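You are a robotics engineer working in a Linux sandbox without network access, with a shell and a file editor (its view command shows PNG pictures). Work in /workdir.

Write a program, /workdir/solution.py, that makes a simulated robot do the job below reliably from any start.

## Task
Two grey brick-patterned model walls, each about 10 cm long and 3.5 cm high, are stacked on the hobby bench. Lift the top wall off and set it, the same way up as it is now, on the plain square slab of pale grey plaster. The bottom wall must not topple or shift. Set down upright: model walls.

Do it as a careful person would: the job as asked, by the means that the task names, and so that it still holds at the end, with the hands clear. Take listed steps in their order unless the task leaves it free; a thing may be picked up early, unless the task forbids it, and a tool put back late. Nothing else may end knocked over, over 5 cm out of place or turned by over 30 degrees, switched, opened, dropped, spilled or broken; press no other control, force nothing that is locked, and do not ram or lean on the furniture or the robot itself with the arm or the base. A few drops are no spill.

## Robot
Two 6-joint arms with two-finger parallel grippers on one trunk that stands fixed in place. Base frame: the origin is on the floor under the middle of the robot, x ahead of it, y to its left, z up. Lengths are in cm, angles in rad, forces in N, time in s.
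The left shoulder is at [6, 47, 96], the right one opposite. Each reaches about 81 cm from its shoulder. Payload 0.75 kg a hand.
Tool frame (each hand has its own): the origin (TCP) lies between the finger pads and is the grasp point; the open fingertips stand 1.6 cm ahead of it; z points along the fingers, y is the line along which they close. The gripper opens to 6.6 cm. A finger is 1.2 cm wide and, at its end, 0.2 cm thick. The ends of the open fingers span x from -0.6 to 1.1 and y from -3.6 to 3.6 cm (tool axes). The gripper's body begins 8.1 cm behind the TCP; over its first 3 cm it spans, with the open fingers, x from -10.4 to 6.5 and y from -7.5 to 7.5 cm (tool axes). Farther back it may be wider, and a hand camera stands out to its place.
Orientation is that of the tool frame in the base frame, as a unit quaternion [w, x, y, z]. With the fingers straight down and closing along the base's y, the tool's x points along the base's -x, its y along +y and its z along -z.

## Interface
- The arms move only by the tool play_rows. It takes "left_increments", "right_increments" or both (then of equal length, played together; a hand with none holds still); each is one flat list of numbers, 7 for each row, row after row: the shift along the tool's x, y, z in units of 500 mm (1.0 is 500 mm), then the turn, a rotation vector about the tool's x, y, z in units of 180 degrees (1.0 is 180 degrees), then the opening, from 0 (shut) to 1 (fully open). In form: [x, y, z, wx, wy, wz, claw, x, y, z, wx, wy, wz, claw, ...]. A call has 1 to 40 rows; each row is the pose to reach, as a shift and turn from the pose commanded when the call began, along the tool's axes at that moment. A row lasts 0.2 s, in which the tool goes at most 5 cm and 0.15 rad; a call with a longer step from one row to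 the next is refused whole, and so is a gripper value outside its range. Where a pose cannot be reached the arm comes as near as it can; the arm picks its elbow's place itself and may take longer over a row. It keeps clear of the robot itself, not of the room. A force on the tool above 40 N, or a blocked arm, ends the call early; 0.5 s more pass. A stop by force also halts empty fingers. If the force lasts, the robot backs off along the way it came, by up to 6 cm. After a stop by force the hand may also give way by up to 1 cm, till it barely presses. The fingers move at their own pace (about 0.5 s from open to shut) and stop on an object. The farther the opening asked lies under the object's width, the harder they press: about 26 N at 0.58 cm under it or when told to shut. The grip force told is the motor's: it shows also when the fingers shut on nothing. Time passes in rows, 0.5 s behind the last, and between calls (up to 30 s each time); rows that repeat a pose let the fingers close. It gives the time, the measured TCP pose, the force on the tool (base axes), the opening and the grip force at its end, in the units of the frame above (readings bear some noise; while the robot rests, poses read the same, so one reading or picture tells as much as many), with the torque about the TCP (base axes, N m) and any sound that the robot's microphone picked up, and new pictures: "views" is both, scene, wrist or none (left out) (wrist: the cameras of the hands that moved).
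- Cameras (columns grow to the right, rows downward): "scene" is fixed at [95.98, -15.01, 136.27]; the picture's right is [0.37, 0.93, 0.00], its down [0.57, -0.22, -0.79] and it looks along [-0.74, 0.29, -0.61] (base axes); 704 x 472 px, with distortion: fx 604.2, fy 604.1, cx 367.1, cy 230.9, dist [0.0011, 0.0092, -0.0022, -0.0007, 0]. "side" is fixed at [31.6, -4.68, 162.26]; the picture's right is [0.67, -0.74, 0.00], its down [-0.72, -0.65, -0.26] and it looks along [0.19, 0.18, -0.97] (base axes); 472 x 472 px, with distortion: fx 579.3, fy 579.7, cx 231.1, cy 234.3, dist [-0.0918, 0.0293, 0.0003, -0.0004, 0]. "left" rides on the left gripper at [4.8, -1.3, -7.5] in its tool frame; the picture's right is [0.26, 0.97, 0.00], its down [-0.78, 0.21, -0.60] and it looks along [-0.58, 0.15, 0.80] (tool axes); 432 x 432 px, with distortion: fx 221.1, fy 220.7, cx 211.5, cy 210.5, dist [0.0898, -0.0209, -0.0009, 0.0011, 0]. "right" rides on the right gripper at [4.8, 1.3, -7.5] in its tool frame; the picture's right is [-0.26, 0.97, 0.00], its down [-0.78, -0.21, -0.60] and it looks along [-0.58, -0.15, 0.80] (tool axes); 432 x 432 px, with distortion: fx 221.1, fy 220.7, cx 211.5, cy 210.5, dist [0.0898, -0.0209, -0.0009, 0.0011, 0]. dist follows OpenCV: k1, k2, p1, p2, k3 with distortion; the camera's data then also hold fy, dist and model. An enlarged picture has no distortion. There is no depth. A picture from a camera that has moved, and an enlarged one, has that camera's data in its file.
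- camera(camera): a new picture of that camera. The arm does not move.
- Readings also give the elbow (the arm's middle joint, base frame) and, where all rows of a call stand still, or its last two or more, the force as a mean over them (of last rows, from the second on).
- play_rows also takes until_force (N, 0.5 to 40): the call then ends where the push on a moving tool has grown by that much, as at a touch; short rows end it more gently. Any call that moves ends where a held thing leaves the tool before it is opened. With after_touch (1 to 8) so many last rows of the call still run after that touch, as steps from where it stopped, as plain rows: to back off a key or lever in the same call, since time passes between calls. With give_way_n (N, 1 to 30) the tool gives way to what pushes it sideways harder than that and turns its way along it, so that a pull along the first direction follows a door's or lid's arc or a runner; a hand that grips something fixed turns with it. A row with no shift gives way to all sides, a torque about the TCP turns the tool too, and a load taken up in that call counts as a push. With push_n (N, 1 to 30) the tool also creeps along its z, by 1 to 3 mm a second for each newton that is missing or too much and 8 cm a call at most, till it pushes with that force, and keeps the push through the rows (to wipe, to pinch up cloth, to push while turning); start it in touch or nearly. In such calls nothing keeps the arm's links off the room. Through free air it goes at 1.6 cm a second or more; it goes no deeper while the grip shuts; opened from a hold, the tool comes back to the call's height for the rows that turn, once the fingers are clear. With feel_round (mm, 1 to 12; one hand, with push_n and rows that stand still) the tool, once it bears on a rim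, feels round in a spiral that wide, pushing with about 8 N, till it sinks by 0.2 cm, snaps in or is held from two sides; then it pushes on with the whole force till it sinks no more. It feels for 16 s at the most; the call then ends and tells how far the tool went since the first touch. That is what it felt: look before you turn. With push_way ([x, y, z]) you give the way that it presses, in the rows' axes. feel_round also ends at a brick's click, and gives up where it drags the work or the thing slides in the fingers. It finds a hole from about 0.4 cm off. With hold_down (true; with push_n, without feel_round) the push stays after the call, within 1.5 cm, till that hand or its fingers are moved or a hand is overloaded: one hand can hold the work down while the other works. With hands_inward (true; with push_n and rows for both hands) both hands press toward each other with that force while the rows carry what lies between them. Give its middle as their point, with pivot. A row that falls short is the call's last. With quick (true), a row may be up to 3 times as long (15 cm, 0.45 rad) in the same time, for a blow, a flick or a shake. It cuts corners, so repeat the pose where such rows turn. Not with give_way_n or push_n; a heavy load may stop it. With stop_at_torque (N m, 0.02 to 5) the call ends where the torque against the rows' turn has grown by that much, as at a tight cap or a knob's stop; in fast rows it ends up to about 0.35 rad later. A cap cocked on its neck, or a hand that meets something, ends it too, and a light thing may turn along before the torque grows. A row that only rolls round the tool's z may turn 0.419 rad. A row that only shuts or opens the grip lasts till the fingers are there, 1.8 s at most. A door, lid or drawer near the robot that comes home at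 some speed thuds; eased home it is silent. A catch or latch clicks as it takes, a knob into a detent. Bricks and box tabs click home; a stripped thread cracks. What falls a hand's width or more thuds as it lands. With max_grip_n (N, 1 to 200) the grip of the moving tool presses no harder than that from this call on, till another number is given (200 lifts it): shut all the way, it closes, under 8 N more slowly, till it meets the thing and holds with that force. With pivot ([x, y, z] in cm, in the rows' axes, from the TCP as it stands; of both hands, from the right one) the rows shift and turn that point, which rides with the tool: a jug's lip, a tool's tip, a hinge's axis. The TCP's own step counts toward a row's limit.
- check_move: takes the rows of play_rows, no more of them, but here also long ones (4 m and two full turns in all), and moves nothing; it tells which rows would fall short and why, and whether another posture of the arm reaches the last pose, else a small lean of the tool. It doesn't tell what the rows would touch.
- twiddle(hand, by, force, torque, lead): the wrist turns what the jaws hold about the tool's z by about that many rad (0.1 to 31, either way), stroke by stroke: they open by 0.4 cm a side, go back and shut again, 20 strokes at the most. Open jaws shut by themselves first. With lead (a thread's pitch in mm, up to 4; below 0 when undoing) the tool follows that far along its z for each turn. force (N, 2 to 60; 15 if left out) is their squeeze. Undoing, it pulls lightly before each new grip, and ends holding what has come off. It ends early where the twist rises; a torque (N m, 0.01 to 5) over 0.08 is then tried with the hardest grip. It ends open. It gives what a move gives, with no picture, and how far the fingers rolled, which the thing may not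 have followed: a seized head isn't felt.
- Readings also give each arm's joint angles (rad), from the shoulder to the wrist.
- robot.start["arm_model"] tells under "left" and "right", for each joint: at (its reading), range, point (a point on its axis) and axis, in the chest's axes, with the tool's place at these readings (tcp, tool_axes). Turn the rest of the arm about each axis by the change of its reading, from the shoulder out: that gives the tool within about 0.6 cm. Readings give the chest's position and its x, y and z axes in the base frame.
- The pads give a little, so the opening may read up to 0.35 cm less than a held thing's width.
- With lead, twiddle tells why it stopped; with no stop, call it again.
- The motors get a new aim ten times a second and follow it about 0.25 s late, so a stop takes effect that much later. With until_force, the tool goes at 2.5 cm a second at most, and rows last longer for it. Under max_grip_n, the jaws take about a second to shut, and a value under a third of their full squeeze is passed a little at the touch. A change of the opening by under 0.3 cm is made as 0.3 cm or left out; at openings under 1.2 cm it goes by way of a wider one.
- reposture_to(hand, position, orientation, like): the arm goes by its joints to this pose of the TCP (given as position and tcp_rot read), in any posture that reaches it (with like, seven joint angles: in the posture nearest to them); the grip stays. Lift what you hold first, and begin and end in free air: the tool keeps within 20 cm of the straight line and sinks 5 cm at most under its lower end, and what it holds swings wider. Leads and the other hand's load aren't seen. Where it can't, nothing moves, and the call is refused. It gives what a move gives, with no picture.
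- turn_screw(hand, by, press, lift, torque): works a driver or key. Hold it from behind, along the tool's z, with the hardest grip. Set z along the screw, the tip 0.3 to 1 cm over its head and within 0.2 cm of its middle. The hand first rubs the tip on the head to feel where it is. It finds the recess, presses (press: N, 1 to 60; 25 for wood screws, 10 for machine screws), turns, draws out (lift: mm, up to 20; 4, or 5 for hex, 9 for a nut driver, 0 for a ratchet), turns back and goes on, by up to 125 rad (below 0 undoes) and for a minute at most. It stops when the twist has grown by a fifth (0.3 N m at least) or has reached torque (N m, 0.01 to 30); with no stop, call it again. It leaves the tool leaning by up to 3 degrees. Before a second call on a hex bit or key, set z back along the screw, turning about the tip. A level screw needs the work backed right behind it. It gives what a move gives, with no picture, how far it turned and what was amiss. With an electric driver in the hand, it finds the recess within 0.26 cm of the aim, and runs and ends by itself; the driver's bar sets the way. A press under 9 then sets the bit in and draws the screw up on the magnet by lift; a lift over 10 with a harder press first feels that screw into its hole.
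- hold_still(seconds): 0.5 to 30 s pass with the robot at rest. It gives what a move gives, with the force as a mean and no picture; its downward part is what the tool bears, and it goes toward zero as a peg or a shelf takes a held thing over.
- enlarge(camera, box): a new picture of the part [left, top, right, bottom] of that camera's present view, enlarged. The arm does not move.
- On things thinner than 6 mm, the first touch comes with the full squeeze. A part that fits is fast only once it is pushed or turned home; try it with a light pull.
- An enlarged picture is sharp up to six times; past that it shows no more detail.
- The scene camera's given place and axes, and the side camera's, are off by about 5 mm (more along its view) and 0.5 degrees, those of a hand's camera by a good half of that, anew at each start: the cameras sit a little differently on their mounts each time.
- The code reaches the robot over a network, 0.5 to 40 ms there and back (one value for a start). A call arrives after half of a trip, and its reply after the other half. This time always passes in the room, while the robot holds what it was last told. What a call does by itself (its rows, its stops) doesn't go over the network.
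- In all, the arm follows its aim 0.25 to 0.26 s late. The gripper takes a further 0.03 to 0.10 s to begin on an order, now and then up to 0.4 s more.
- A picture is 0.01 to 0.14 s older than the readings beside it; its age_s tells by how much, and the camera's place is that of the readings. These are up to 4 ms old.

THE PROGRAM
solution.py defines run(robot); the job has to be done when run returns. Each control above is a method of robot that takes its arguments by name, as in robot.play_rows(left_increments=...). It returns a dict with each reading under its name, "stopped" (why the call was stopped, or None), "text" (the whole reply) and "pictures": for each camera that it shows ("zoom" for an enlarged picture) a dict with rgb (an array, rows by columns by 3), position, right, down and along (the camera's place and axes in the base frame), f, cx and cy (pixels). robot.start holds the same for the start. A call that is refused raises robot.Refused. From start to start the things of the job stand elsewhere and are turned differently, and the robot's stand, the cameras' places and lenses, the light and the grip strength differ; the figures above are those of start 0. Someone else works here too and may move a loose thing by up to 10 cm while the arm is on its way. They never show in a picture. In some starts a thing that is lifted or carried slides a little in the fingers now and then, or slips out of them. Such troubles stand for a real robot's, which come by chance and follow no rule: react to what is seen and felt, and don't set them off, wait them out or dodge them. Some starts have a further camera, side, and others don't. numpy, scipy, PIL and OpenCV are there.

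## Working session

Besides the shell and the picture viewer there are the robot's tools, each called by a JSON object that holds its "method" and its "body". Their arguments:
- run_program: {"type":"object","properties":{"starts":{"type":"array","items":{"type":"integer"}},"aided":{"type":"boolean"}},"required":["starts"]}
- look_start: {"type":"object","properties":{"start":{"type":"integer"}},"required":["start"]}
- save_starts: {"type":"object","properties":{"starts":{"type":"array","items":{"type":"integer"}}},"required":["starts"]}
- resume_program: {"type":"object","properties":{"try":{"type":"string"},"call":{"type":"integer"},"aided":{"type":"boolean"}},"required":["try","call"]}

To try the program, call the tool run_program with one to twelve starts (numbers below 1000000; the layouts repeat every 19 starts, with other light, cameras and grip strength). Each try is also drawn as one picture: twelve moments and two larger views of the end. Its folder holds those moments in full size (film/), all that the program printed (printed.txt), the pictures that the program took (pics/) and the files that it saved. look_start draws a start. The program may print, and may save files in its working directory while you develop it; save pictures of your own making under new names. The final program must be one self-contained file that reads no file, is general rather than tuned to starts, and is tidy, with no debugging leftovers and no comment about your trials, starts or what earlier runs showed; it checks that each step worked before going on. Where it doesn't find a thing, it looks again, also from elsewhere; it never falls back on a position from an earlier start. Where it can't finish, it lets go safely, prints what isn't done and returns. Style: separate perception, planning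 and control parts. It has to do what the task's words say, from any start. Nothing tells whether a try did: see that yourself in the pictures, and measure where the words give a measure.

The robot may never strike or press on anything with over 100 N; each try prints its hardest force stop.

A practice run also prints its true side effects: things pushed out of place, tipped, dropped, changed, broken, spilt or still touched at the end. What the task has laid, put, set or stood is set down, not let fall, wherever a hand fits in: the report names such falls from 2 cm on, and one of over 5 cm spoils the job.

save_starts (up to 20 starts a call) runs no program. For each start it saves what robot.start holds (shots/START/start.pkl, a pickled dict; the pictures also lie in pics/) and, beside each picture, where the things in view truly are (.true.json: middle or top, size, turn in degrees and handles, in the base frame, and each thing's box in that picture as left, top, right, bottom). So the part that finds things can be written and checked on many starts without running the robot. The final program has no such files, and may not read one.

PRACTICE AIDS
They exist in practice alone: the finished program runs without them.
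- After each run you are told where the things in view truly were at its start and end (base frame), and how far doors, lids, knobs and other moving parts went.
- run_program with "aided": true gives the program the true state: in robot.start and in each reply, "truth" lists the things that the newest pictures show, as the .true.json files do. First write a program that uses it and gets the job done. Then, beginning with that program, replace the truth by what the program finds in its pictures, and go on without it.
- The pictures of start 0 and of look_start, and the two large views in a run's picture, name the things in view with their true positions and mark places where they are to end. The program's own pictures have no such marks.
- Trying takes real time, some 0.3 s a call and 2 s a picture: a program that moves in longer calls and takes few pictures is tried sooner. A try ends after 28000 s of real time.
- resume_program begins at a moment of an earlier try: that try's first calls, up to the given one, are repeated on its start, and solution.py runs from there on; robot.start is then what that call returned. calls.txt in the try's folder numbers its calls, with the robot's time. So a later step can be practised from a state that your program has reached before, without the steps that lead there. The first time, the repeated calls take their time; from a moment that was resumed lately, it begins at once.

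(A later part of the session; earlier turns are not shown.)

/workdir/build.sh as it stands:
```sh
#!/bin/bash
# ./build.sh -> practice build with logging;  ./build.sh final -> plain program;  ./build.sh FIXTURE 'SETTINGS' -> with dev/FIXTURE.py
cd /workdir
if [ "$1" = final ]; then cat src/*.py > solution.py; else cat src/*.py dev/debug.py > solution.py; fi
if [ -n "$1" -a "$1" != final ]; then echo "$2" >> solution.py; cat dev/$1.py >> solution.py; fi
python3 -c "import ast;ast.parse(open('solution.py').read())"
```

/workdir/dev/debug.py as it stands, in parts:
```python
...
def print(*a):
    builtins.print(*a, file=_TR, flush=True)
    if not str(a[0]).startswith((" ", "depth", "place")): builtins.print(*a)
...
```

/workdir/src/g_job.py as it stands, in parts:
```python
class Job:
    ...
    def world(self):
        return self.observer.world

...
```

```bash
cd /workdir && cat src/d_world.py; cat dev/drop.py; cat dev/debug.py
```

```text
@dataclass
class World:
    """Where the things are believed to be: the top wall, the bottom wall, the slab and the clear bench.
    `relief` tells the side of the top wall's frame that has the raised bricks, and `missing` names the
    things that were not where they should be."""
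    wall: Block
    base: Block
    slab: Block
    bench: ClearBench
    relief: float
    stacked: bool = True
    missing: set = field(default_factory=set)

    @staticmethod
    def split(stack):
        """The top and the bottom wall of a stack."""
        x, y, heading = *stack.pose.origin[:2], stack.pose.heading
        return Block.wall(x, y, heading, BENCH_Z + WALL_SIZE[2]), Block.wall(x, y, heading)

    @property
    def target(self):
        """What a camera is to look for to find the wall: while it is on the stack, the whole stack."""
        if not self.stacked:
            return self.wall
        return Block.wall(*self.base.pose.origin[:2], self.base.pose.heading, storeys=2)

    @target.setter
    def target(self, block):
        self.wall, self.base = self.split(block) if self.stacked else (block, self.base)

    @property
    def wall_on_slab(self):
        """Whether the wall stands upright on the slab, well within its edges."""
        x, y, z = self.slab.pose.local(self.wall.pose.origin)
        upright = self.wall.pose.axes[2, 2] > 0.995
        return upright and max(abs(x), abs(y)) < 2.5 and abs(z - (SLAB_SIZE[2] + WALL_SIZE[2]) / 2) < 0.5

    @property
    def on_base(self):
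        """Whether the wall rests on top of the bottom wall."""
        return self.wall.corners()[:, 2].min() > self.base.top - 0.5

    def take_up(self, frame):
        """Note that the wall is gripped, and known by this frame from now on."""
        self.relief *= np.sign(frame.axes[:, 1] @ self.wall.pose.axes[:, 1])
        self.wall, self.stacked = self.wall.at(frame), False

    def lose(self, name):
        self.missing.add(name)
        raise Setback(f"the {name} is not where it should be")


class Observer:
    """Takes the pictures and keeps the world, and each arm's knowledge of its own hand, up to date."""
    FOUND_AFAR, SURE_AFAR = 0.55, 0.78
    FOUND_NEAR, SURE_NEAR = 0.65, 0.77
    FOUND_FALLEN, SURE_FALLEN = 0.75, 0.95
    CAMERA_ERROR = 4.0

    def __init__(self, robot, arms):
        self.robot, self.arms = robot, arms
        self.fixed = [name for name in ("scene", "side") if name in robot.start["pictures"]]
        self.world = None
        self.anchored = set()
        self.last_seen = {}
        self.slab_stays = False

    # ----------------------------------------------------------- from afar

    def fixed_views(self):
        """New pictures of the fixed cameras, without the arms, as (camera, view)."""
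        for camera in self.fixed:
            view = View(self.robot.camera(camera=camera)["pictures"][camera])
            for arm in self.arms:
                arm.hide_in(view)
            yield camera, view

    def enlarged(self, camera, view, spot):
        """A closer picture of what a camera's latest view shows round a spot, or None if that is out of it."""
        middle, half = view.project(spot), (MOVE_RANGE + 2.0) / view.pixel_size(spot)[0]
        box = np.clip([middle - half, middle + half], 0, view.open.shape[::-1]).astype(int)
        if (box[1] - box[0]).min() < max(half, 20):
            return None
        near = View(self.robot.enlarge(camera=camera, box=box.ravel().tolist())["pictures"]["zoom"], view.camera)
        for arm in self.arms:
            if arm.side == camera:
                hide_fingers(near, arm.tool, arm.width)
            else:
                arm.hide_in(near)
        return near

    def survey(self, views):
        """Find the stack and the slab, going through the views until both are beyond doubt."""
        models = {"stack": Block.wall(storeys=2), "slab": Block.slab()}
        finds, raised_side = {name: [] for name in models}, np.zeros(3)
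        for camera, view in views:
            for name, model in models.items():
                score, block = search(view, model)
                finds[name].append((score, block, view))
                if score > self.SURE_AFAR:
                    self.last_seen[camera, name] = block
                if score > self.SURE_AFAR and block.bricks:
                    raised_side += self.raised_side(camera, view, block)
            best = {name: max(found, key=first) for name, found in finds.items()}
            if len(finds["slab"]) >= len(self.fixed) and min(map(first, best.values())) > self.SURE_AFAR:
                break
        for name in models:
            if first(best[name]) < self.FOUND_AFAR:
                raise Unfinished(f"the {name} is nowhere to be seen")
        stack, slab = (block for _, block, _ in best.values())
        matched = []
        for score, block, view in finds["stack"]:
            if score >= self.FOUND_AFAR and block.pose.apart(stack.pose)[0] < self.CAMERA_ERROR:
                view.camera = view.camera.shifted(stack.pose.origin - block.pose.origin)
                matched.append(view)
        bench = ClearBench(matched, [stack, slab])
        self.world = World(*World.split(stack), slab, bench, np.clip(raised_side @ stack.pose.axes[:, 1], -1, 1))
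        self.anchored.clear()

    def raised_side(self, camera, view, stack):
        """The way that the top wall's raised bricks face, as a vector that is the shorter the less clear this is."""
        near = self.enlarged(camera, view, stack.pose.origin)
        if near is None:
            return np.zeros(3)
        register(near, [stack])
        return relief(near, World.split(stack)[0]) * stack.pose.axes[:, 1]

    def notice_moves(self):
        """Look with the fixed cameras whether someone has moved the stack or the slab.  Returns their names."""
        world, views, moved = self.world, list(self.fixed_views()), []
        for name, block in [("stack", world.target), ("slab", world.slab)][not world.stacked:]:
            reports = [self.compare(camera, view, name, block) for camera, view in views]
            elsewhere = max(reports, key=first)[1]
            if elsewhere:
                setattr(world, "target" if name == "stack" else name, elsewhere)
                moved.append(name)
        return moved

    def compare(self, camera, view, name, block):
        """How clearly a camera sees a thing, and its new place if the camera last saw it elsewhere."""
        score, seen = search(view, block, block.pose.origin, (MOVE_RANGE, MOVE_RANGE))
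        if score < self.SURE_AFAR:
            return score, None
        before = self.last_seen.get((camera, name))
        self.last_seen[camera, name] = seen
        shift = seen.pose.origin - (before or block).pose.origin
        moved = block.at(Pose(block.pose.origin + shift, seen.pose.axes))
        known = block.pose.apart(seen.pose)[0] < moved.pose.apart(seen.pose)[0]
        return score, None if known or np.linalg.norm(shift) < (1.5 if before else self.CAMERA_ERROR) else moved

    def find_slab(self, views):
        """Look for the slab all over the bench, and note if it has been in its place all along."""
        for camera, view in views:
            score, slab = search(view, Block.slab())
            if score > self.SURE_AFAR:
                self.slab_stays = slab.pose.apart(self.world.slab.pose)[0] < self.CAMERA_ERROR / 2
                self.world.slab = self.last_seen[camera, "slab"] = slab
                return
        raise Unfinished("the slab is nowhere to be seen")

    def find_wall(self, views):
        """Look for the top wall, however it may have come to rest, till it and its top side are beyond doubt."""
        world = self.world
        score, wall, finds = 0.0, world.wall, []
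        for camera, view in views:
            for spot in self.wall_suspects(view, wall):
                finds += self.inspect(camera, view, spot)
                score, wall, _ = max(finds, key=first, default=(score, wall, None))
                if score > self.SURE_FALLEN:
                    break
            side = sum(raised_side @ wall.pose.axes[:, 1] for _, other, raised_side in finds
                       if other.pose.apart(wall.pose)[0] < self.CAMERA_ERROR)
            if score > self.SURE_FALLEN and abs(side) > 0.5:
                break
        if not finds:
            raise Unfinished("the top wall is nowhere to be seen")
        world.wall = with_top_side(wall, world.wall.pose, world.relief * np.clip(side, -1, 1))

    def wall_suspects(self, view, wall):
        """Spots where the wall may be: where it was seen last, where the view shows its like, by the bottom wall."""
        spots = [wall.pose.origin * FLAT + (BENCH_Z + 2.0) * UP]
        yield spots[0]
        view.hide(self.world.base.corners())
        likes = [search(view, Block.wall().resting(axes)) for axes in (UPRIGHT, ON_SIDE, ON_END)]
        for block in [like for score, like in likes if score > self.FOUND_AFAR] + [self.world.base]:
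            if np.linalg.norm(block.pose.origin - spots, axis=1).min() > MOVE_RANGE / 2:
                spots.append(block.pose.origin)
                yield spots[-1]

    def inspect(self, camera, view, spot):
        """What a closer picture of a spot shows of the wall: nothing, or its score, pose and raised side."""
        world, near = self.world, self.enlarged(camera, view, spot)
        if near is None:
            return []
        register(near, sorted([world.slab, world.base], key=lambda block: -block.distance(spot)))
        score, wall = find_fallen(near, spot, world.base, world.slab)
        return [(score, wall, relief(near, wall) * wall.pose.axes[:, 1])] if score > self.FOUND_FALLEN else []

    def base_stands(self, views):
        """Whether any of the views shows the bottom wall standing in its place."""
        base = self.world.base
        extent = (self.CAMERA_ERROR, self.CAMERA_ERROR)
        return any(search(view, base, base.pose.origin, extent)[0] > self.FOUND_AFAR for _, view in views)

    # ------------------------------------------------- with a hand camera

    def sight(self, arm, block, others, close, least=FOUND_NEAR, within=np.inf):
        """Find a block with an arm's camera, or None.  Since it stands at a known height and
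        lean, the picture also tells how the hand truly lies."""
        view = arm.view()
        found = fit(view, block, others, arm.tool, 0.25, 0.015, 0.005) if close else None
        if not close or found.score < least:
            found = locate(view, block, others, arm.tool)
        pose = Pose(found.seen.origin, about(UP, found.own_turn) @ found.guess.pose.axes)
        tool = pose @ found.seen.inverse() @ arm.tool
        back = (arm.tool.origin - tool.origin) * FLAT + (block.pose.origin - pose.origin) * UP
        taken = any(other.distance(pose.origin + back) == 0 for other in others)
        astray = found.seen.apart(block.pose)[0] > within
        if found.score < least or taken or astray or not arm.accept(tool.shifted(back)):
            return None
        return block.at(pose.shifted(back + self.anchor(arm, block.pose.origin - pose.origin - back)))

    def anchor(self, arm, drift):
        """At an arm's first sighting, a small drift is the cameras' disagreement and not a move of the thing."""
        if arm in self.anchored or np.linalg.norm(drift) > self.CAMERA_ERROR:
            drift = np.zeros(3)
        for other in set(self.arms) - self.anchored:
            other.shift = other.shift + drift
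        self.anchored.add(arm)
        return drift

    def sight_wall(self, arm, close=False):
        """Measure the resting wall.  Returns how far it is from where it was expected."""
        world, before = self.world, self.world.wall
        others = [world.slab, world.base][:2 - world.stacked]
        world.target = self.sight(arm, world.target, others, close) or world.lose("wall")
        return world.wall.pose.apart(before.pose)[0]

    def sight_left_wall(self, arm):
        """Whether the wall stands right where it has left the fingers, or straight under that."""
        world, others = self.world, [self.world.slab, self.world.base]
        wall = self.sight(arm, dropped(world.wall, others), others, False, self.SURE_NEAR, within=1.8)
        world.wall = wall or world.wall
        return wall is not None

    def sight_slab(self, arm, close=False):
        """Measure the slab.  One that this camera can't make out is missing, unless a search has borne it out."""
        world = self.world
        slab = self.sight(arm, world.slab, [world.base], close)
        world.slab = slab or (world.slab if self.slab_stays else world.lose("slab"))

    def sight_hold(self, arm):
        """Make sure that the wall is in the fingers, and measure how it lies in them.  Returns how far it slid."""
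        if not arm.feels_wall():
            raise Setback("the wall is not in the fingers")
        view, wall, others = arm.view(whole=True), arm.load, [self.world.base, self.world.slab]
        motion, agreed = measure(view, wall, others, slide_doubt(wall, arm.tool))
        if agreed > 0.5:
            arm.held = (motion @ wall.pose).inverse() @ arm.tool
        return wall.pose.apart(arm.load.pose)[0]

# ---- test fixture: let the wall go in mid-carry
_carry = Job.carry
_DROPPED = []
def _carry2(self, place):
    if _DROPPED: return _carry(self, place)
    _DROPPED.append(1)
    arm, world = self.arm, self.world
    rng = np.random.default_rng(int(abs(arm.robot.start["pictures"]["scene"]["position"][0]) * 100))
    goal = place.pose(world).shifted(self.HOVER * UP) @ arm.held
    path = carry_path(arm, goal, [world.base, world.slab])
    n = int(len(path) * rng.uniform(*DROP_SHARE))
    arm.follow([arm.joints_for(t) for t in path[:n + 1]])
    roll = rng.choice([-1, 1]) * rng.uniform(*DROP_ROLL)
    w = arm.load.pose; held = arm.held
    arm.glide(Pose(w.origin, w.axes @ about(AHEAD, roll)) @ held)
    arm.grip(FULL_OPENING)
    arm.held = w.inverse() @ arm.tool
    print("DROP at", w.origin, "heading %.0f roll %.0f" % (np.degrees(w.heading), np.degrees(roll)))
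    raise Setback("test drop")
Job.carry = _carry2


# ---- development only
import pickle, time as _t
np.set_printoptions(suppress=True, precision=2, linewidth=170)
_LOG = []
import builtins
_TR = open("trace.txt", "w")
def print(*a):
    builtins.print(*a, file=_TR, flush=True)
    if not str(a[0]).startswith((" ", "depth", "place")): builtins.print(*a)
def _draw(view, blocks):
    im = view.rgb[..., ::-1].astype(np.uint8).copy(); im[view.open == 0, 0] //= 2
    for b, c in zip(blocks, [(255, 0, 255), (0, 255, 0), (0, 0, 255)]):
        p, _, _, rim = b.outline(view.eye, 0.3); j = b.joints(view.eye, 0.4)[0]
        for q in view.project(np.vstack([p[rim>0], j])): cv2.circle(im, tuple(np.round(q).astype(int).tolist()), 0 if c[0] else 1, c, -1)
    return im
_measure = measure
_N = [0]
def measure(view, block, others, spread, *a, **k):
    m, ag = _measure(view, block, others, spread, *a, **k)[:2]
    if _QUIET[0]: return m, ag
    b = block.moved(m); _N[0] += 1
    print(f"   measure#{_N[0]} {'slab' if not block.bricks else 'wall' if block.size[2] < 5 else 'stack'} shift", b.pose.origin - block.pose.origin, "turn", np.degrees(turn_of(m.axes)), "agreed %.2f" % ag)
    im = _draw(view, [block, b]); cv2.putText(im, f"{_N[0]} {ag:.2f}", (5, 425), 0, .7, (255, 255, 255), 2); cv2.imwrite(f"m{_N[0]:02d}.jpg", im)
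    _LOG.append(dict(kind="measure", truth=_T[0], n=_N[0], rgb=view.rgb.astype(np.uint8), open=view.open, camera=(view.camera.origin, view.camera.axes), focal=view.focal, centre=view.centre, dist=view.dist,
                     blocks=[(x.pose.origin, x.pose.axes, x.size, x.rounding, x.bricks) for x in [block, *others]], spread=spread, agreed=ag, motion=(m.origin, m.axes)))
    return m, ag
_follow = Arm.drive
def _f(self, path, learn=True):
    q0 = self.joints; goal = np.array(path[-1])
    try: _follow(self, path, learn)
    finally:
        a, b = self.chain.tool(goal), self.chain.tool(self.joints)
        print(f"  t={self.reading['time']} {self.side} rows {len(path)} at", self.tool.origin, "err", b.origin - a.origin, "dq", np.round((self.joints - goal) * 1000).astype(int), "way", self.way.astype(int), "mid", np.round(self.middle * 1000).astype(int), "slack %.1f" % self.chain.slack(a), "F", self.reading[self.side + '_wrist_force'], "w", self.width, self.reading["stopped"] or "")
        if self.reading["stopped"]: print("STOP", self.reading["stopped"][:150], "slack %.1f" % self.chain.slack(b), "w", self.width)
        _LOG.append(dict(kind="follow", side=self.side, q0=q0, goal=goal, q=self.joints, way=self.way, learn=learn, aim=None if self.command is None else self.chain.joints(self.command), text=self.reading["text"]))
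Arm.drive = _f
_grip = Arm.grip
def _g(self, o):
    _grip(self, o); print(f"  t={self.reading['time']} grip {o}: width {self.width} force {self.reading[self.side + '_finger_force']} at", self.tool.origin)
Arm.grip = _g
_tc = Arm.take_command
def _t2(self):
    a = self.tool.origin; _tc(self); print(f"  t={self.reading['time']} sync {self.side} moved", self.tool.origin - a, self.reading["stopped"])
Arm.take_command = _t2
Grasp.__repr__ = lambda g: f"{g.arm.side} span {span(g.held)} tilt {np.degrees(np.arcsin(g.held.axes[0, 2])):.0f} off {-g.held.place(1.2 * UP)[0]:.1f} skew {np.degrees(g.skew):.0f}"
_pg, _pp = Job.plan_grasp, Job.plan_place
def _pg2(self, at_hand=None):
    g = _pg(self, at_hand); print("  grasp", g); _S.append(g); return g
def _pp2(self, aside=False):
    p = _pp(self, aside); print("  place", p.cost, p.on_slab, p.pose(self.world).origin, np.degrees(p.pose(self.world).heading)); return p
_S = []
_lg = Arm.release
def _lg2(self):
    print("leg:", _S[-1], "| slid", "%.1f cm %.0f deg" % (lambda d: (d[0], np.degrees(d[1])))(_S[-1].held.apart(self.held))); _lg(self)
Job.plan_grasp, Job.plan_place, Arm.release = _pg2, _pp2, _lg2
_cd = choose_drag
def choose_drag(arms, world):
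    r = _cd(arms, world); print("drag", r and (r[0].side, "tilt %.0f" % np.degrees(np.arccos(-r[1].axes[2, 2])), r[2]), "from", world.wall.pose.origin); return r
_acc = Arm.accept
def _acc2(self, tool):
    f = self.chain.tool(self.joints).inverse() @ tool.shifted(-self.shift); r = _acc(self, tool)
    print("     flex", self.side, f.origin, np.degrees(turn_of(f.axes)), "q", self.joints[3:], r); return r
Arm.accept = _acc2
_ff = find_fallen
def find_fallen(view, near, base, slab):
    others = [base, slab]
    n = _N[0]; _QUIET[0] = True; r = _ff(view, near, base, slab); _QUIET[0] = False
    _LOG.append(dict(kind="fallen", truth=_T[0], rgb=view.rgb.astype(np.uint8), open=view.open, camera=(view.camera.origin, view.camera.axes), focal=view.focal, centre=view.centre, dist=view.dist,
                     blocks=[(x.pose.origin, x.pose.axes, x.size, x.rounding, x.bricks) for x in [Block.wall(*near[:2]), *others]], spread=None))
    print("fallen %.2f" % r[0], r[1] and (r[1].pose.origin, r[1].pose.axes[2]))
    _N[0] += 1; cv2.imwrite(f"m{_N[0]:02d}.jpg", _draw(view, [others[0], r[1] or others[1]])); return r
_QUIET = [False]
_rel = relief
def relief(view, wall):
    r = _rel(view, wall); print("   relief %.2f" % r, r * wall.pose.axes[:, 1]); return r
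_wts = with_top_side
def with_top_side(wall, before, like):
    r = _wts(wall, before, like); print("top side: like %.2f" % like, "z", r.pose.axes[:, 2], "rolls", quarter_rolls(r.pose)); return r
_search = search
def search(view, block, *a):
    r = _search(view, block, *a); print("   search", block.size, "%.2f" % r[0], r[1] and r[1].pose.origin); return r
_nm = Observer.notice_moves
def _nm2(self):
    r = _nm(self)
    if r: print("moved", r)
    return r
Observer.notice_moves = _nm2
_ev = evidence
def evidence(*a):
    r = _ev(*a); _QUIET[0] or print("     evidence %.2f" % r); return r
_run = run
_T = [None]
def run(robot):
    cam = robot.camera
    def camera(**k):
        r = cam(**k); t = r.get("truth")
        if t is not None:
            t = t["things"] if isinstance(t, dict) else t
            _T[0] = [x for x in t if "wall" in x["name"] or "plaster" in x["name"]]
            print("   truth", [(x["centre"], x["yaw"], x.get("tilt")) for x in _T[0]])
        return r
    robot.camera = camera
    try: _run(robot)
    finally: pickle.dump(_LOG, open("log.pkl", "wb"))
```

```bash
cd /workdir && cat dev/drop.py > dev/drag.py && cat >> dev/drag.py <<'EOF'

_cg = choose_grasp
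_FORCED = []
def choose_grasp(arms, world, at_hand=None):
    if at_hand is None and _DROPPED and not _FORCED and not world.on_base:
        _FORCED.append(1); print("FORCED drag"); return None
    return _cg(arms, world, at_hand)
EOF
./build.sh drag 'DROP_SHARE=(.15,.6); DROP_ROLL=(.5,.8)' && echo ok
```

```text
ok
```

{"method": "run_program", "body": {"starts": [18,7,9,0,2,16]}}

```text
start 18: the program ran to its end; ended at 91 s after 40 calls; force stops 3, the hardest at 40 N; side effects: none; picture: runs/032_start18/film.png
truly, at the start (base frame, cm): model wall middle [53.7, 10.0, 85.4], turned -90.0 degrees; plaster model base middle [60.4, -13.8, 80.9], turned -164.0 degrees; model wall middle [53.7, 10.0, 81.8], turned -90.0 degrees; dice tower middle [57.5, 74.5, 88.5], turned 0.0 degrees; nickel middle [52.9, 93.5, 80.5], turned 111.0 degrees; quarter middle [56.5, 92.9, 80.5], turned 19.0 degrees; dime middle [54.3, 97.9, 80.5], turned 44.0 degrees; arcade token middle [58.1, 96.3, 80.5], turned -48.0 degrees; coin dish middle [55.5, 98.5, 80.6], turned -90.0 degrees; quarter middle [52.7, 100.9, 80.5], turned -23.0 degrees; game cartridge middle [70.8, 80.0, 84.2], turned -90.0 degrees
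truly, at the end (base frame, cm): model wall middle [50.6, 4.3, 81.8], turned -85.0 degrees; plaster model base middle [60.4, -13.8, 80.9], turned -164.0 degrees; model wall middle [53.9, 10.0, 81.8], turned -87.0 degrees
DROP at [51.99  2.96 87.89] heading -86 roll -32
Setback: test drop.
STOP stopped in row 12 (left hand): the force on the tool passed its limit at 40 N (the readings are from after the stop); the commanded pose is now the me slack 1.0 w 6.59
STOP stopped in row 5 (left hand): the force on the tool passed its limit at 40 N (the readings are from after the stop); the commanded pose is now the mea slack 1.2 w 6.59
STOP stopped in row 5 (left hand): the force on the tool passed its limit at 40 N (the readings are from after the stop); the commanded pose is now the mea slack 1.3 w 6.59
fallen 0.99 (array([49.93,  4.15, 81.8 ]), array([-0.,  0.,  1.]))
top side: like 0.51 z [-0. -0.  1.] rolls 0
FORCED drag
drag None from [49.93  4.15 81.8 ]
Not done: the top wall does not stand on the slab, since no arm can take the wall where it is.

start 7: the program ran to its end; ended at 247 s after 127 calls; force stops 0; side effects: none; picture: runs/032_start7/film.png
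truly, at the start (base frame, cm): model wall middle [58.0, 5.0, 85.4], turned -90.0 degrees; plaster model base middle [63.1, -8.8, 80.9], turned -94.0 degrees; model wall middle [58.0, 5.0, 81.8], turned -90.0 degrees
truly, at the end (base frame, cm): model wall middle [63.4, -8.9, 83.6], turned -141.0 degrees; plaster model base middle [63.1, -8.8, 80.9], turned -94.0 degrees; model wall middle [58.0, 5.0, 81.8], turned -90.0 degrees
DROP at [53.94 -2.88 87.28] heading -74 roll -40
Setback: test drop.
fallen 1.21 (array([52.09, -1.74, 81.1 ]), array([ 0.,  1., -0.]))
top side: like -0.98 z [0.98 0.19 0.  ] rolls -1
FORCED drag
drag ('right', 'tilt 29', array([-0. , -1.5,  0. ])) from [52.09 -1.74 81.1 ]
Setback: the wall is not where it should be.
leg: right span 3.6 tilt 42 off -0.0 skew -12 | slid 0.1 cm 3 deg
leg: right span 2.2 tilt 42 off -0.0 skew 0 | slid 0.4 cm 1 deg
The top wall stands on the slab.

start 9: the program ran to its end; ended at 221 s after 118 calls; force stops 0; side effects: none; picture: runs/032_start9/film.png
truly, at the start (base frame, cm): model wall middle [63.0, 14.8, 85.4], turned -90.0 degrees; plaster model base middle [60.6, -15.4, 80.9], turned 33.0 degrees; model wall middle [63.0, 14.8, 81.8], turned -90.0 degrees
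truly, at the end (base frame, cm): model wall middle [60.6, -15.4, 83.6], turned 0.0 degrees; plaster model base middle [60.6, -15.4, 80.9], turned 33.0 degrees; model wall middle [63.0, 14.8, 81.8], turned -90.0 degrees
truly, parts that move: battery tester slider slides from 0 (shut) to 30 (open) mm: 0 at the start, 0 to 0 on the way, 0 at the end
DROP at [58.53  5.04 87.93] heading -84 roll 38
Setback: test drop.
fallen 1.00 (array([60.64,  3.67, 81.1 ]), array([-0.,  1., -0.]))
top side: like -0.97 z [ 1.   -0.06  0.  ] rolls -1
FORCED drag
drag ('left', 'tilt 40', array([-2.6, -1.5,  0. ])) from [60.64  3.67 81.1 ]
Setback: the wall is not where it should be.
leg: left span 3.6 tilt 42 off -0.0 skew 30 | slid 0.4 cm 4 deg
leg: right span 2.2 tilt 45 off -0.0 skew 0 | slid 0.2 cm 1 deg
The top wall stands on the slab.

start 0: the program ran to its end; ended at 220 s after 118 calls; force stops 0; side effects: none; picture: runs/032_start0/film.png
truly, at the start (base frame, cm): model wall middle [54.7, 15.0, 85.4], turned -90.0 degrees; plaster model base middle [54.9, 0.8, 80.9], turned -88.0 degrees; model wall middle [54.7, 15.0, 81.8], turned -90.0 degrees
truly, at the end (base frame, cm): model wall middle [54.9, 0.8, 83.6], turned -47.0 degrees; plaster model base middle [54.9, 0.8, 80.9], turned -88.0 degrees; model wall middle [54.7, 14.9, 81.8], turned -90.0 degrees
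truly, parts that move: resin curing box door turns from 0 (shut) to 120 (open) degrees: 0 at the start, 0 to 0 on the way, 0 at the end; resin curing box time dial turns from 0 (shut) to 120 (open) degrees: 0 at the start, 0 to 0 on the way, 0 at the end
DROP at [54.67 13.23 87.92] heading -85 roll 43
Setback: test drop.
fallen 1.11 (array([61.29, 14.81, 81.1 ]), array([-0.,  1., -0.]))
top side: like -0.98 z [0.93 0.37 0.  ] rolls -1
FORCED drag
drag ('left', 'tilt 29', array([1.3 , 0.75, 0.  ])) from [61.29 14.81 81.1 ]
Setback: the wall is not where it should be.
leg: left span 3.6 tilt 36 off -0.0 skew 0 | slid 0.1 cm 0 deg
leg: left span 2.2 tilt 39 off -0.0 skew 0 | slid 0.3 cm 1 deg
The top wall stands on the slab.

start 2: the program ran to its end; ended at 126 s after 80 calls; force stops 0; side effects: none; picture: runs/032_start2/film.png
truly, at the start (base frame, cm): model wall middle [61.7, 15.0, 85.4], turned -90.0 degrees; plaster model base middle [53.5, 0.2, 80.9], turned 146.0 degrees; model wall middle [61.7, 15.0, 81.8], turned -90.0 degrees
truly, at the end (base frame, cm): model wall middle [53.5, 0.1, 83.6], turned -59.0 degrees; plaster model base middle [53.5, 0.2, 80.9], turned 146.0 degrees; model wall middle [61.7, 15.0, 81.8], turned -89.0 degrees
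truly, parts that move: battery tester slider slides from 0 (shut) to 30 (open) mm: 0 at the start, 0 to 0 on the way, 0 at the end
DROP at [59.3  10.15 87.75] heading -82 roll -29
Setback: test drop.
FORCED drag
drag ('left', 'tilt 29', array([-4.24,  4.24,  0.  ])) from [58.28  9.62 81.8 ]
Setback: the wall is not where it should be.
leg: left span 2.2 tilt 42 off -0.0 skew 0 | slid 0.1 cm 1 deg
The top wall stands on the slab.

start 16: the program ran to its end; ended at 228 s after 94 calls; force stops 0; side effects: none; picture: runs/032_start16/film.png
truly, at the start (base frame, cm): model wall middle [63.1, 10.0, 85.4], turned -90.0 degrees; plaster model base middle [64.7, -19.4, 80.9], turned -159.0 degrees; model wall middle [63.1, 10.0, 81.8], turned -90.0 degrees; dice tower middle [57.5, 74.5, 88.5], turned 0.0 degrees; dime middle [54.3, 97.9, 80.5], turned 44.0 degrees; coin dish middle [55.5, 98.5, 80.6], turned -90.0 degrees; game cartridge middle [70.8, 80.0, 84.2], turned -90.0 degrees; arcade token middle [56.9, 100.1, 80.5], turned -115.0 degrees; game cartridge middle [75.3, 80.0, 84.2], turned -90.0 degrees; arcade token middle [57.5, 103.5, 80.5], turned 178.0 degrees
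truly, at the end (base frame, cm): model wall middle [64.9, -19.5, 83.6], turned -123.0 degrees; plaster model base middle [64.7, -19.4, 80.9], turned -159.0 degrees; model wall middle [63.1, 10.0, 81.8], turned -90.0 degrees
truly, parts that move: teal gamepad left thumb stick turns from 0 (shut) to 20 (open) degrees: -0 at the start, -0 to -0 on the way, -0 at the end
DROP at [61.96  8.15 87.79] heading -85 roll -40
Setback: test drop.
fallen 0.90 (array([71.95, 10.27, 81.8 ]), array([-0.,  0.,  1.]))
fallen 0.59 (array([56.61, 19.95, 81.8 ]), array([ 0., -0.,  1.]))
fallen 0.58 (array([78.73,  3.94, 85.  ]), array([-1., -0.,  0.]))
fallen 1.12 (array([54.99,  9.33, 81.8 ]), array([-0.,  0.,  1.]))
top side: like 0.81 z [-0. -0.  1.] rolls 0
FORCED drag
drag ('left', 'tilt 29', array([-0.78, -2.9 ,  0.  ])) from [54.99  9.33 81.8 ]
Setback: the wall is not where it should be.
leg: right span 2.2 tilt 51 off -0.0 skew -24 | slid 0.2 cm 1 deg
The top wall stands on the slab.
```

```bash
cd /workdir && for s in 7 9 0 2 16; do echo "=== $s"; grep -n -A22 "^drag" runs/032_start$s/trace.txt | cut -c1-210 | grep -v "flex\|evidence\|search" | head -20; done
```

```text
=== 7
79:drag ('right', 'tilt 29', array([-0. , -1.5,  0. ])) from [52.09 -1.74 81.1 ]
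80-  t=94.2 right rows 22 at [48.37 -5.68 91.94] err [-0.04 -0.32 -1.23] dq [-3 15  9 -3 -2  4] way [ 1  1 -1 -1 -1 -1] mid [ -1 -23  -8   2  -3  -3] slack 8.6 F [-13.7, -13.7, 0.1] w 6.59 
81-   measure#19 wall shift [-0.05 -1.1  -0.66] turn [-2.08  1.68 -0.39] agreed 0.98
84-  t=96.0 grip 0.0: width 0.0 force 20.9 at [48.07 -4.81 92.49]
85-  t=99.2 right rows 11 at [51.95 -1.99 85.86] err [-0.03 -0.14 -0.3 ] dq [ -2  -1  11   4 -10  -8] way [-1  1 -1 -1  1 -1] mid [  1 -22 -16  -1   4   3] slack 4.7 F [-21.1, -20.6, -0.2] w 0.0 
86-  t=100.3 right rows 1 at [51.98 -1.78 86.12] err [ 0.01  0.07 -0.05] dq [ 0  2 -3  4 -1 -6] way [ 1  1 -1 -1  1  1] mid [  1 -24 -14  -3   5   7] slack 4.7 F [-20.7, -21.3, -0.4] w 0.0 
87-  t=102.4 right rows 6 at [52.24 -1.64 84.04] err [0.26 0.22 0.77] dq [  0  -4 -16  -1   8   6] way [ 1  1  1 -1 -1  1] mid [  1 -24 -14  -3   5   7] slack 5.0 F [2.6, 1.6, 10.3] w 0.0 
88-  t=104.1 right rows 4 at [52.07 -2.85 84.12] err [0.09 0.52 0.86] dq [  4  -4 -18   5   8   5] way [-1 -1  1  1 -1 -1] mid [  1 -24 -14  -3   5   7] slack 6.0 F [20.0, 20.4, -0.6] w 0.0 
89-  t=106.8 right rows 9 at [51.8  -3.38 89.68] err [-0.18 -0.02 -0.49] dq [ 3  4  6 -4 -1 12] way [-1 -1 -1  1  1  1] mid [ -1 -27 -18   1   5  -2] slack 5.0 F [2.0, 1.2, -8.6] w 0.0 
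90-Setback: the wall is not where it should be.
91-  t=108.7 grip 6.6: width 6.59 force 0.0 at [51.82 -3.28 89.84]
92-  t=110.4 right rows 4 at [51.27 -3.96 93.99] err [ 0.16  0.01 -0.01] dq [ -3   7 -13   7   8  -6] way [-1 -1 -1  1  1  1] mid [  1 -33  -9  -5  -1   2] slack 5.0 F [1.3, 0.0, -10.0] w 6.59 
93-  t=112.3 right rows 5 at [47.11 -8.18 94.44] err [0.08 0.03 0.44] dq [ 0 -6 -3 -3  1  3] way [-1 -1  1  1 -1 -1] mid [  1 -28  -6  -2  -1   0] slack 10.6 F [18.2, 17.4, 0.1] w 6.59 
94-   measure#20 wall shift [-0.02  0.23  0.03] turn [-0.15  0.47 -0.11] agreed 1.00
97-  t=125.6 right rows 17 at [ 52.15 -15.65  89.9 ] err [0.23 0.13 0.41] dq [  2  -3 -10  -7  -1   0] way [-1  1 -1  1  1 -1] mid [ -1 -26   1   3  -1   1] slack 10.5 F [-1.7, -0.2, 3.6] w 6.59 
100-   measure#21 wall shift [-1.24  0.61  1.08] turn [3.13 1.84 1.82] agreed 0.91
=== 9
68:drag ('left', 'tilt 40', array([-2.6, -1.5,  0. ])) from [60.64  3.67 81.1 ]
69-  t=82.8 left rows 24 at [56.    7.17 91.57] err [-0.27  0.03 -1.53] dq [ 2 20  2  2 10 -2] way [ 1  1 -1  1 -1 -1] mid [  0 -22 -10  -2  -3   2] slack 7.9 F [-16.0, 12.6, 0.7] w 6.57 
70-   measure#15 wall shift [-1.47  0.21 -1.2 ] turn [0.35 3.8  0.05] agreed 0.98
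73-  t=84.8 grip 0.0: width 0.0 force 22.4 at [56.1   7.1  92.65]
74-  t=87.9 left rows 11 at [59.55  4.19 85.69] err [ 0.04  0.04 -0.41] dq [-1  6  3  4 -9 -6] way [-1  1 -1  1  1 -1] mid [  1 -27 -12  -4   4   7] slack 3.9 F [-22.9, 15.9, 1.4] w 0.0 
75-  t=89.0 left rows 1 at [59.58  4.24 85.95] err [ 0.08  0.08 -0.14] dq [-1  6 -9 -3  9  6] way [-1 -1 -1 -1  1  1] mid [  1 -31  -6  -2  -2   2] slack 3.9 F [-4.1, 2.3, -6.2] w 0.0 
76-  t=91.2 left rows 6 at [59.78  4.11 84.06] err [ 0.28 -0.04  0.87] dq [-1 -8 -8 -5  4  6] way [-1  1  1  1 -1 -1] mid [  1 -31  -6  -2  -2   2] slack 4.1 F [-0.6, 0.3, 8.5] w 0.0 
77-  t=93.7 left rows 8 at [57.25  2.61 84.07] err [ 0.34 -0.04  0.88] dq [ -1 -10  -3 -11  -5   9] way [ 1 -1  1 -1 -1  1] mid [  1 -31  -6  -2  -2   2] slack 5.2 F [20.6, -15.3, -2.3] w 0.0 
78-  t=96.4 left rows 9 at [56.75  2.55 90.07] err [-0.16 -0.1  -0.03] dq [  5   0  -2 -12   6  10] way [ 1 -1 -1 -1  1  1] mid [ -2 -31  -4   7  -7  -5] slack 4.5 F [8.1, -8.5, -6.6] w 0.0 
79-Setback: the wall is not where it should be.
80-  t=97.9 grip 6.6: width 6.57 force 0.1 at [56.76  2.5  90.28]
81-  t=99.7 left rows 4 at [55.77  3.29 93.91] err [-0.06  0.04 -0.09] dq [-1 -2  7  3 -5  0] way [ 1 -1  1  1  1 -1] mid [ -2 -29 -10   5  -3  -5] slack 4.9 F [20.7, -17.8, -2.6] w 6.57 
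82-  t=101.8 left rows 6 at [51.16  7.07 94.14] err [0.06 0.01 0.23] dq [ -3  -3   0  12  -2 -18] way [ 1 -1  1  1 -1 -1] mid [  1 -27 -10  -4  -2   8] slack 10.8 F [18.4, -15.1, -1.8] w 6.57 
83-   measure#16 wall shift [-0.07 -0.21 -0.09] turn [-0.03  0.69  0.04] agreed 0.99
86-  t=109.1 left rows 14 at [51.84 13.56 89.69] err [ 0.12 -0.02  0.2 ] dq [  2  -2  -4 -13  -3  14] way [-1  1  1  1  1 -1] mid [ -1 -25  -6   6   0  -2] slack 13.3 F [2.3, -2.7, 5.4] w 6.57 
89-   measure#17 wall shift [ 0.69 -0.01  1.1 ] turn [-1.29 -0.94  0.95] agreed 0.85
=== 0
76:drag ('left', 'tilt 29', array([1.3 , 0.75, 0.  ])) from [61.29 14.81 81.1 ]
77-  t=82.0 left rows 22 at [56.75 17.5  91.92] err [-0.07  0.08 -1.24] dq [-2 23 -5  4  9  1] way [ 1  1 -1  1 -1 -1] mid [  1 -23  -2  -1  -7  -1] slack 9.0 F [-15.3, 9.2, 0.2] w 6.56 
78-   measure#19 wall shift [-0.01  0.15 -0.09] turn [0.7  0.39 0.48] agreed 0.95
81-  t=83.9 grip 0.0: width 0.0 force 20.8 at [56.77 17.42 91.88]
82-  t=86.8 left rows 10 at [61.19 14.9  85.74] err [-0.01  0.02 -0.42] dq [-1 10 -6  6  5 -9] way [ 1  1 -1 -1  1  1] mid [  2 -30   3  -5 -10   6] slack 5.3 F [-19.9, 12.2, 1.4] w 0.0 
83-  t=87.9 left rows 1 at [61.24 14.92 85.87] err [ 0.04  0.03 -0.29] dq [ 0  6 -1 -1 -2 -4] way [ 1 -1  1 -1 -1  1] mid [  2 -35   4  -4  -9   8] slack 5.3 F [23.9, -12.5, -3.0] w 0.0 
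84-  t=90.0 left rows 6 at [61.24 14.81 83.88] err [ 0.04 -0.07  0.62] dq [  2 -12   6  -5  -4   7] way [ 1  1  1  1 -1  1] mid [  2 -35   4  -4  -9   8] slack 5.6 F [-0.4, 0.3, 9.2] w 0.0 
85-  t=91.8 left rows 4 at [62.44 15.35 83.95] err [-0.06 -0.28  0.68] dq [  4 -11   0   1   2   8] way [-1  1 -1  1  1 -1] mid [  2 -35   4  -4  -9   8] slack 4.9 F [-21.8, 10.1, 3.0] w 0.0 
86-  t=94.5 left rows 9 at [62.4  15.67 89.85] err [-0.1   0.04 -0.31] dq [ 1  1  7 -3 -3  4] way [-1 -1 -1 -1  1  1] mid [  1 -35  -2  -1  -6   5] slack 3.9 F [1.0, 0.5, -8.5] w 0.0 
87-Setback: the wall is not where it should be.
88-  t=96.0 grip 6.6: width 6.58 force 0.1 at [62.42 15.66 90.11]
89-  t=97.7 left rows 4 at [61.61 16.12 94.28] err [-0.   -0.01  0.28] dq [ 0 -4  0 -1  0  7] way [-1 -1 -1 -1  1  1] mid [  1 -32  -2  -1  -7   0] slack 3.9 F [15.8, -8.6, -3.1] w 6.58 
90-  t=99.8 left rows 6 at [56.37 19.1  94.46] err [-0.04 -0.01  0.18] dq [ 0 -4  2  1 -1  2] way [-1 -1  1  1 -1 -1] mid [  1 -29  -3  -1  -6  -1] slack 9.6 F [19.1, -11.0, 0.2] w 6.58 
91-   measure#20 wall shift [-0.12 -0.22 -0.15] turn [0.28 0.07 0.14] agreed 0.92
94-  t=106.8 left rows 15 at [57.68 27.03 89.6 ] err [-0.06  0.02  0.02] dq [ 2 -3  3 -9 -3  5] way [-1  1  1  1  1 -1] mid [ -1 -26  -5   5  -4  -5] slack 11.0 F [2.0, -1.5, 4.6] w 6.58 
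97-   measure#21 wall shift [ 0.05 -0.16  0.33] turn [-0.85 -0.26 -0.09] agreed 1.00
=== 2
57:drag ('left', 'tilt 29', array([-4.24,  4.24,  0.  ])) from [58.28  9.62 81.8 ]
58-  t=47.5 left rows 16 at [53.53 13.21 94.59] err [-0.55  0.61  0.03] dq [ -3 -26  41   2  -9 -27] way [ 1 -1  1 -1 -1  1] mid [  0 -35  -2   0  -6  -6] slack 7.7 F [3.0, -0.8, -5.3] w 6.57 
59-   measure#11 wall shift [0.67 0.89 0.71] turn [ 2.5  -2.34 -0.3 ] agreed 0.72
61-   measure#12 wall shift [-0.28 -0.15  0.64] turn [ 1.79 -1.18 -0.71] agreed 0.74
63-   measure#13 wall shift [-1.48  0.3   1.32] turn [ 1.68 -0.51 -0.2 ] agreed 0.80
65-   measure#14 wall shift [ 0.4  -0.03  0.27] turn [-0.1  -0.45 -1.61] agreed 0.22
67-   measure#15 wall shift [-2.11 -3.91  1.26] turn [-0.96 -0.04  7.92] agreed 0.77
70-  t=51.5 grip 0.0: width 0.0 force 26.4 at [53.79 12.89 94.74]
71-  t=54.7 left rows 11 at [58.34 10.06 87.88] err [ 0.01 -0.02  0.31] dq [ 1 -5  0 -3  1 -7] way [ 1  1 -1 -1  1  1] mid [  0 -31  -2   2  -7  -1] slack 4.5 F [-18.4, 14.6, -1.2] w 0.0 
72-  t=55.8 left rows 1 at [58.3  10.04 87.74] err [-0.03 -0.05  0.18] dq [ 1 -3  0  0  1  0] way [ 1  1 -1  1  1  1] mid [ -1 -29  -2   1  -7  -1] slack 4.5 F [-9.7, 7.2, 3.0] w 0.0 
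73-  t=58.2 left rows 7 at [58.39 10.07 84.94] err [ 0.06 -0.02  0.27] dq [ 1 -4  0 -5 -1  2] way [ 1  1  1 -1 -1  1] mid [ -1 -29  -2   1  -7  -1] slack 4.9 F [-5.1, 4.8, 6.9] w 0.0 
74-  t=62.3 left rows 16 at [54.16 14.22 84.96] err [ 0.07 -0.11  0.3 ] dq [ 1 -5  2 -2 -7  1] way [-1 -1  1  1 -1 -1] mid [ -1 -29  -2   1  -7  -1] slack 10.8 F [14.6, -12.3, -4.0] w 0.0 
75-  t=65.1 left rows 9 at [53.99 14.34 91.65] err [-0.1   0.01  0.08] dq [ 1 -4  4 -1  0 -1] way [-1 -1 -1  1  1 -1] mid [ -1 -26  -5   2  -7   0] slack 9.5 F [-0.2, -1.0, -8.4] w 0.0 
76-Setback: the wall is not where it should be.
77-  t=66.6 grip 6.6: width 6.59 force 0.1 at [54.08 14.39 91.83]
78-  t=68.2 left rows 3 at [53.71 14.61 94.05] err [ 0.06 -0.09  0.05] dq [ 0  3 -7  2  4 -2] way [-1 -1 -1  1  1 -1] mid [ -1 -28   0   0 -10   2] slack 9.4 F [-0.2, -0.2, -8.5] w 6.59 
79-  t=70.1 left rows 5 at [48.85 18.25 94.33] err [-0.03  0.08  0.28] dq [-1 -9  6  2 -5 -2] way [-1 -1  1 -1 -1  1] mid [  0 -21  -5  -1  -5   4] slack 15.0 F [13.7, -9.7, -0.6] w 6.59 
=== 16
106:drag ('left', 'tilt 29', array([-0.78, -2.9 ,  0.  ])) from [54.99  9.33 81.8 ]
107-  t=144.2 left rows 20 at [51.56 12.   94.69] err [ 0.66 -0.48  0.12] dq [ -1  23 -40   1  11  15] way [ 1  1 -1 -1 -1 -1] mid [ -1 -21 -25   4  -4  -3] slack 11.0 F [-13.5, 11.6, 0.3] w 6.6 
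108-   measure#31 wall shift [ 1.22 -0.27  0.84] turn [-0.2  -2.28  0.37] agreed 0.78
110-   measure#32 wall shift [-0.46  0.12  0.81] turn [-0.21 -1.41  0.41] agreed 0.78
112-   measure#33 wall shift [-1.32  0.08  1.18] turn [-0.21 -0.22 -1.88] agreed 0.93
114-   measure#34 wall shift [-1.16  4.31  0.79] turn [  0.65  -0.87 -10.25] agreed 0.78
116-   measure#35 wall shift [-1.79  4.13  0.99] turn [  1.57   0.36 -10.75] agreed 0.82
119-  t=148.1 grip 0.0: width 0.0 force 18.6 at [51.54 11.76 94.  ]
120-  t=151.2 left rows 11 at [56.    8.86 87.89] err [ 0.41 -0.32  0.32] dq [  0   6 -17   0  -6  -1] way [ 1  1 -1 -1 -1  1] mid [  0 -26 -12   4   0  -2] slack 7.7 F [-16.9, 14.1, 1.5] w 0.0 
121-  t=152.3 left rows 1 at [55.66  9.1  87.43] err [ 0.08 -0.07 -0.13] dq [ 0  6 -7  2  2 -1] way [ 1 -1  1 -1  1  1] mid [  0 -30  -7   3  -1  -1] slack 7.7 F [18.9, -13.7, -5.5] w 0.0 
122-  t=154.4 left rows 6 at [55.65  8.92 85.35] err [ 0.07 -0.25  0.68] dq [ 2 -8 -6  4  3 -6] way [ 1  1  1 -1 -1  1] mid [  0 -30  -7   3  -1  -1] slack 8.1 F [-5.7, 4.3, 6.9] w 0.0 
123-  t=156.9 left rows 8 at [55.23  6.38 85.42] err [0.42 0.11 0.75] dq [-6 -9 -4  0 -2 -5] way [ 1  1 -1 -1  1  1] mid [  0 -30  -7   3  -1  -1] slack 6.8 F [-15.1, 15.7, 4.0] w 0.0 
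124-  t=159.7 left rows 9 at [54.7   6.23 91.38] err [-0.11 -0.04 -0.18] dq [1 2 2 2 0 1] way [ 1 -1 -1  1  1 -1] mid [ -1 -32  -8   1  -1  -1] slack 5.6 F [0.8, 0.1, -8.9] w 0.0 
125-Setback: the wall is not where it should be.
126-  t=161.2 grip 6.6: width 6.55 force 0.1 at [54.75  6.19 91.73]
127-  t=162.7 left rows 3 at [54.32  6.65 93.89] err [-0.    0.13 -0.11] dq [-1 -2  6 -3 -2  3] way [ 1 -1 -1 -1  1 -1] mid [  0 -30 -13   4   0  -4] slack 5.5 F [1.7, -1.0, -8.8] w 6.55 
128-  t=164.8 left rows 6 at [49.65 10.02 94.29] err [ 0.12 -0.25  0.39] dq [ 2 -1 -8 -2 -2 -2] way [ 1 -1  1 -1 -1  1] mid [ -2 -30  -7   5   2  -2] slack 11.2 F [17.1, -14.7, -0.4] w 6.55 
```

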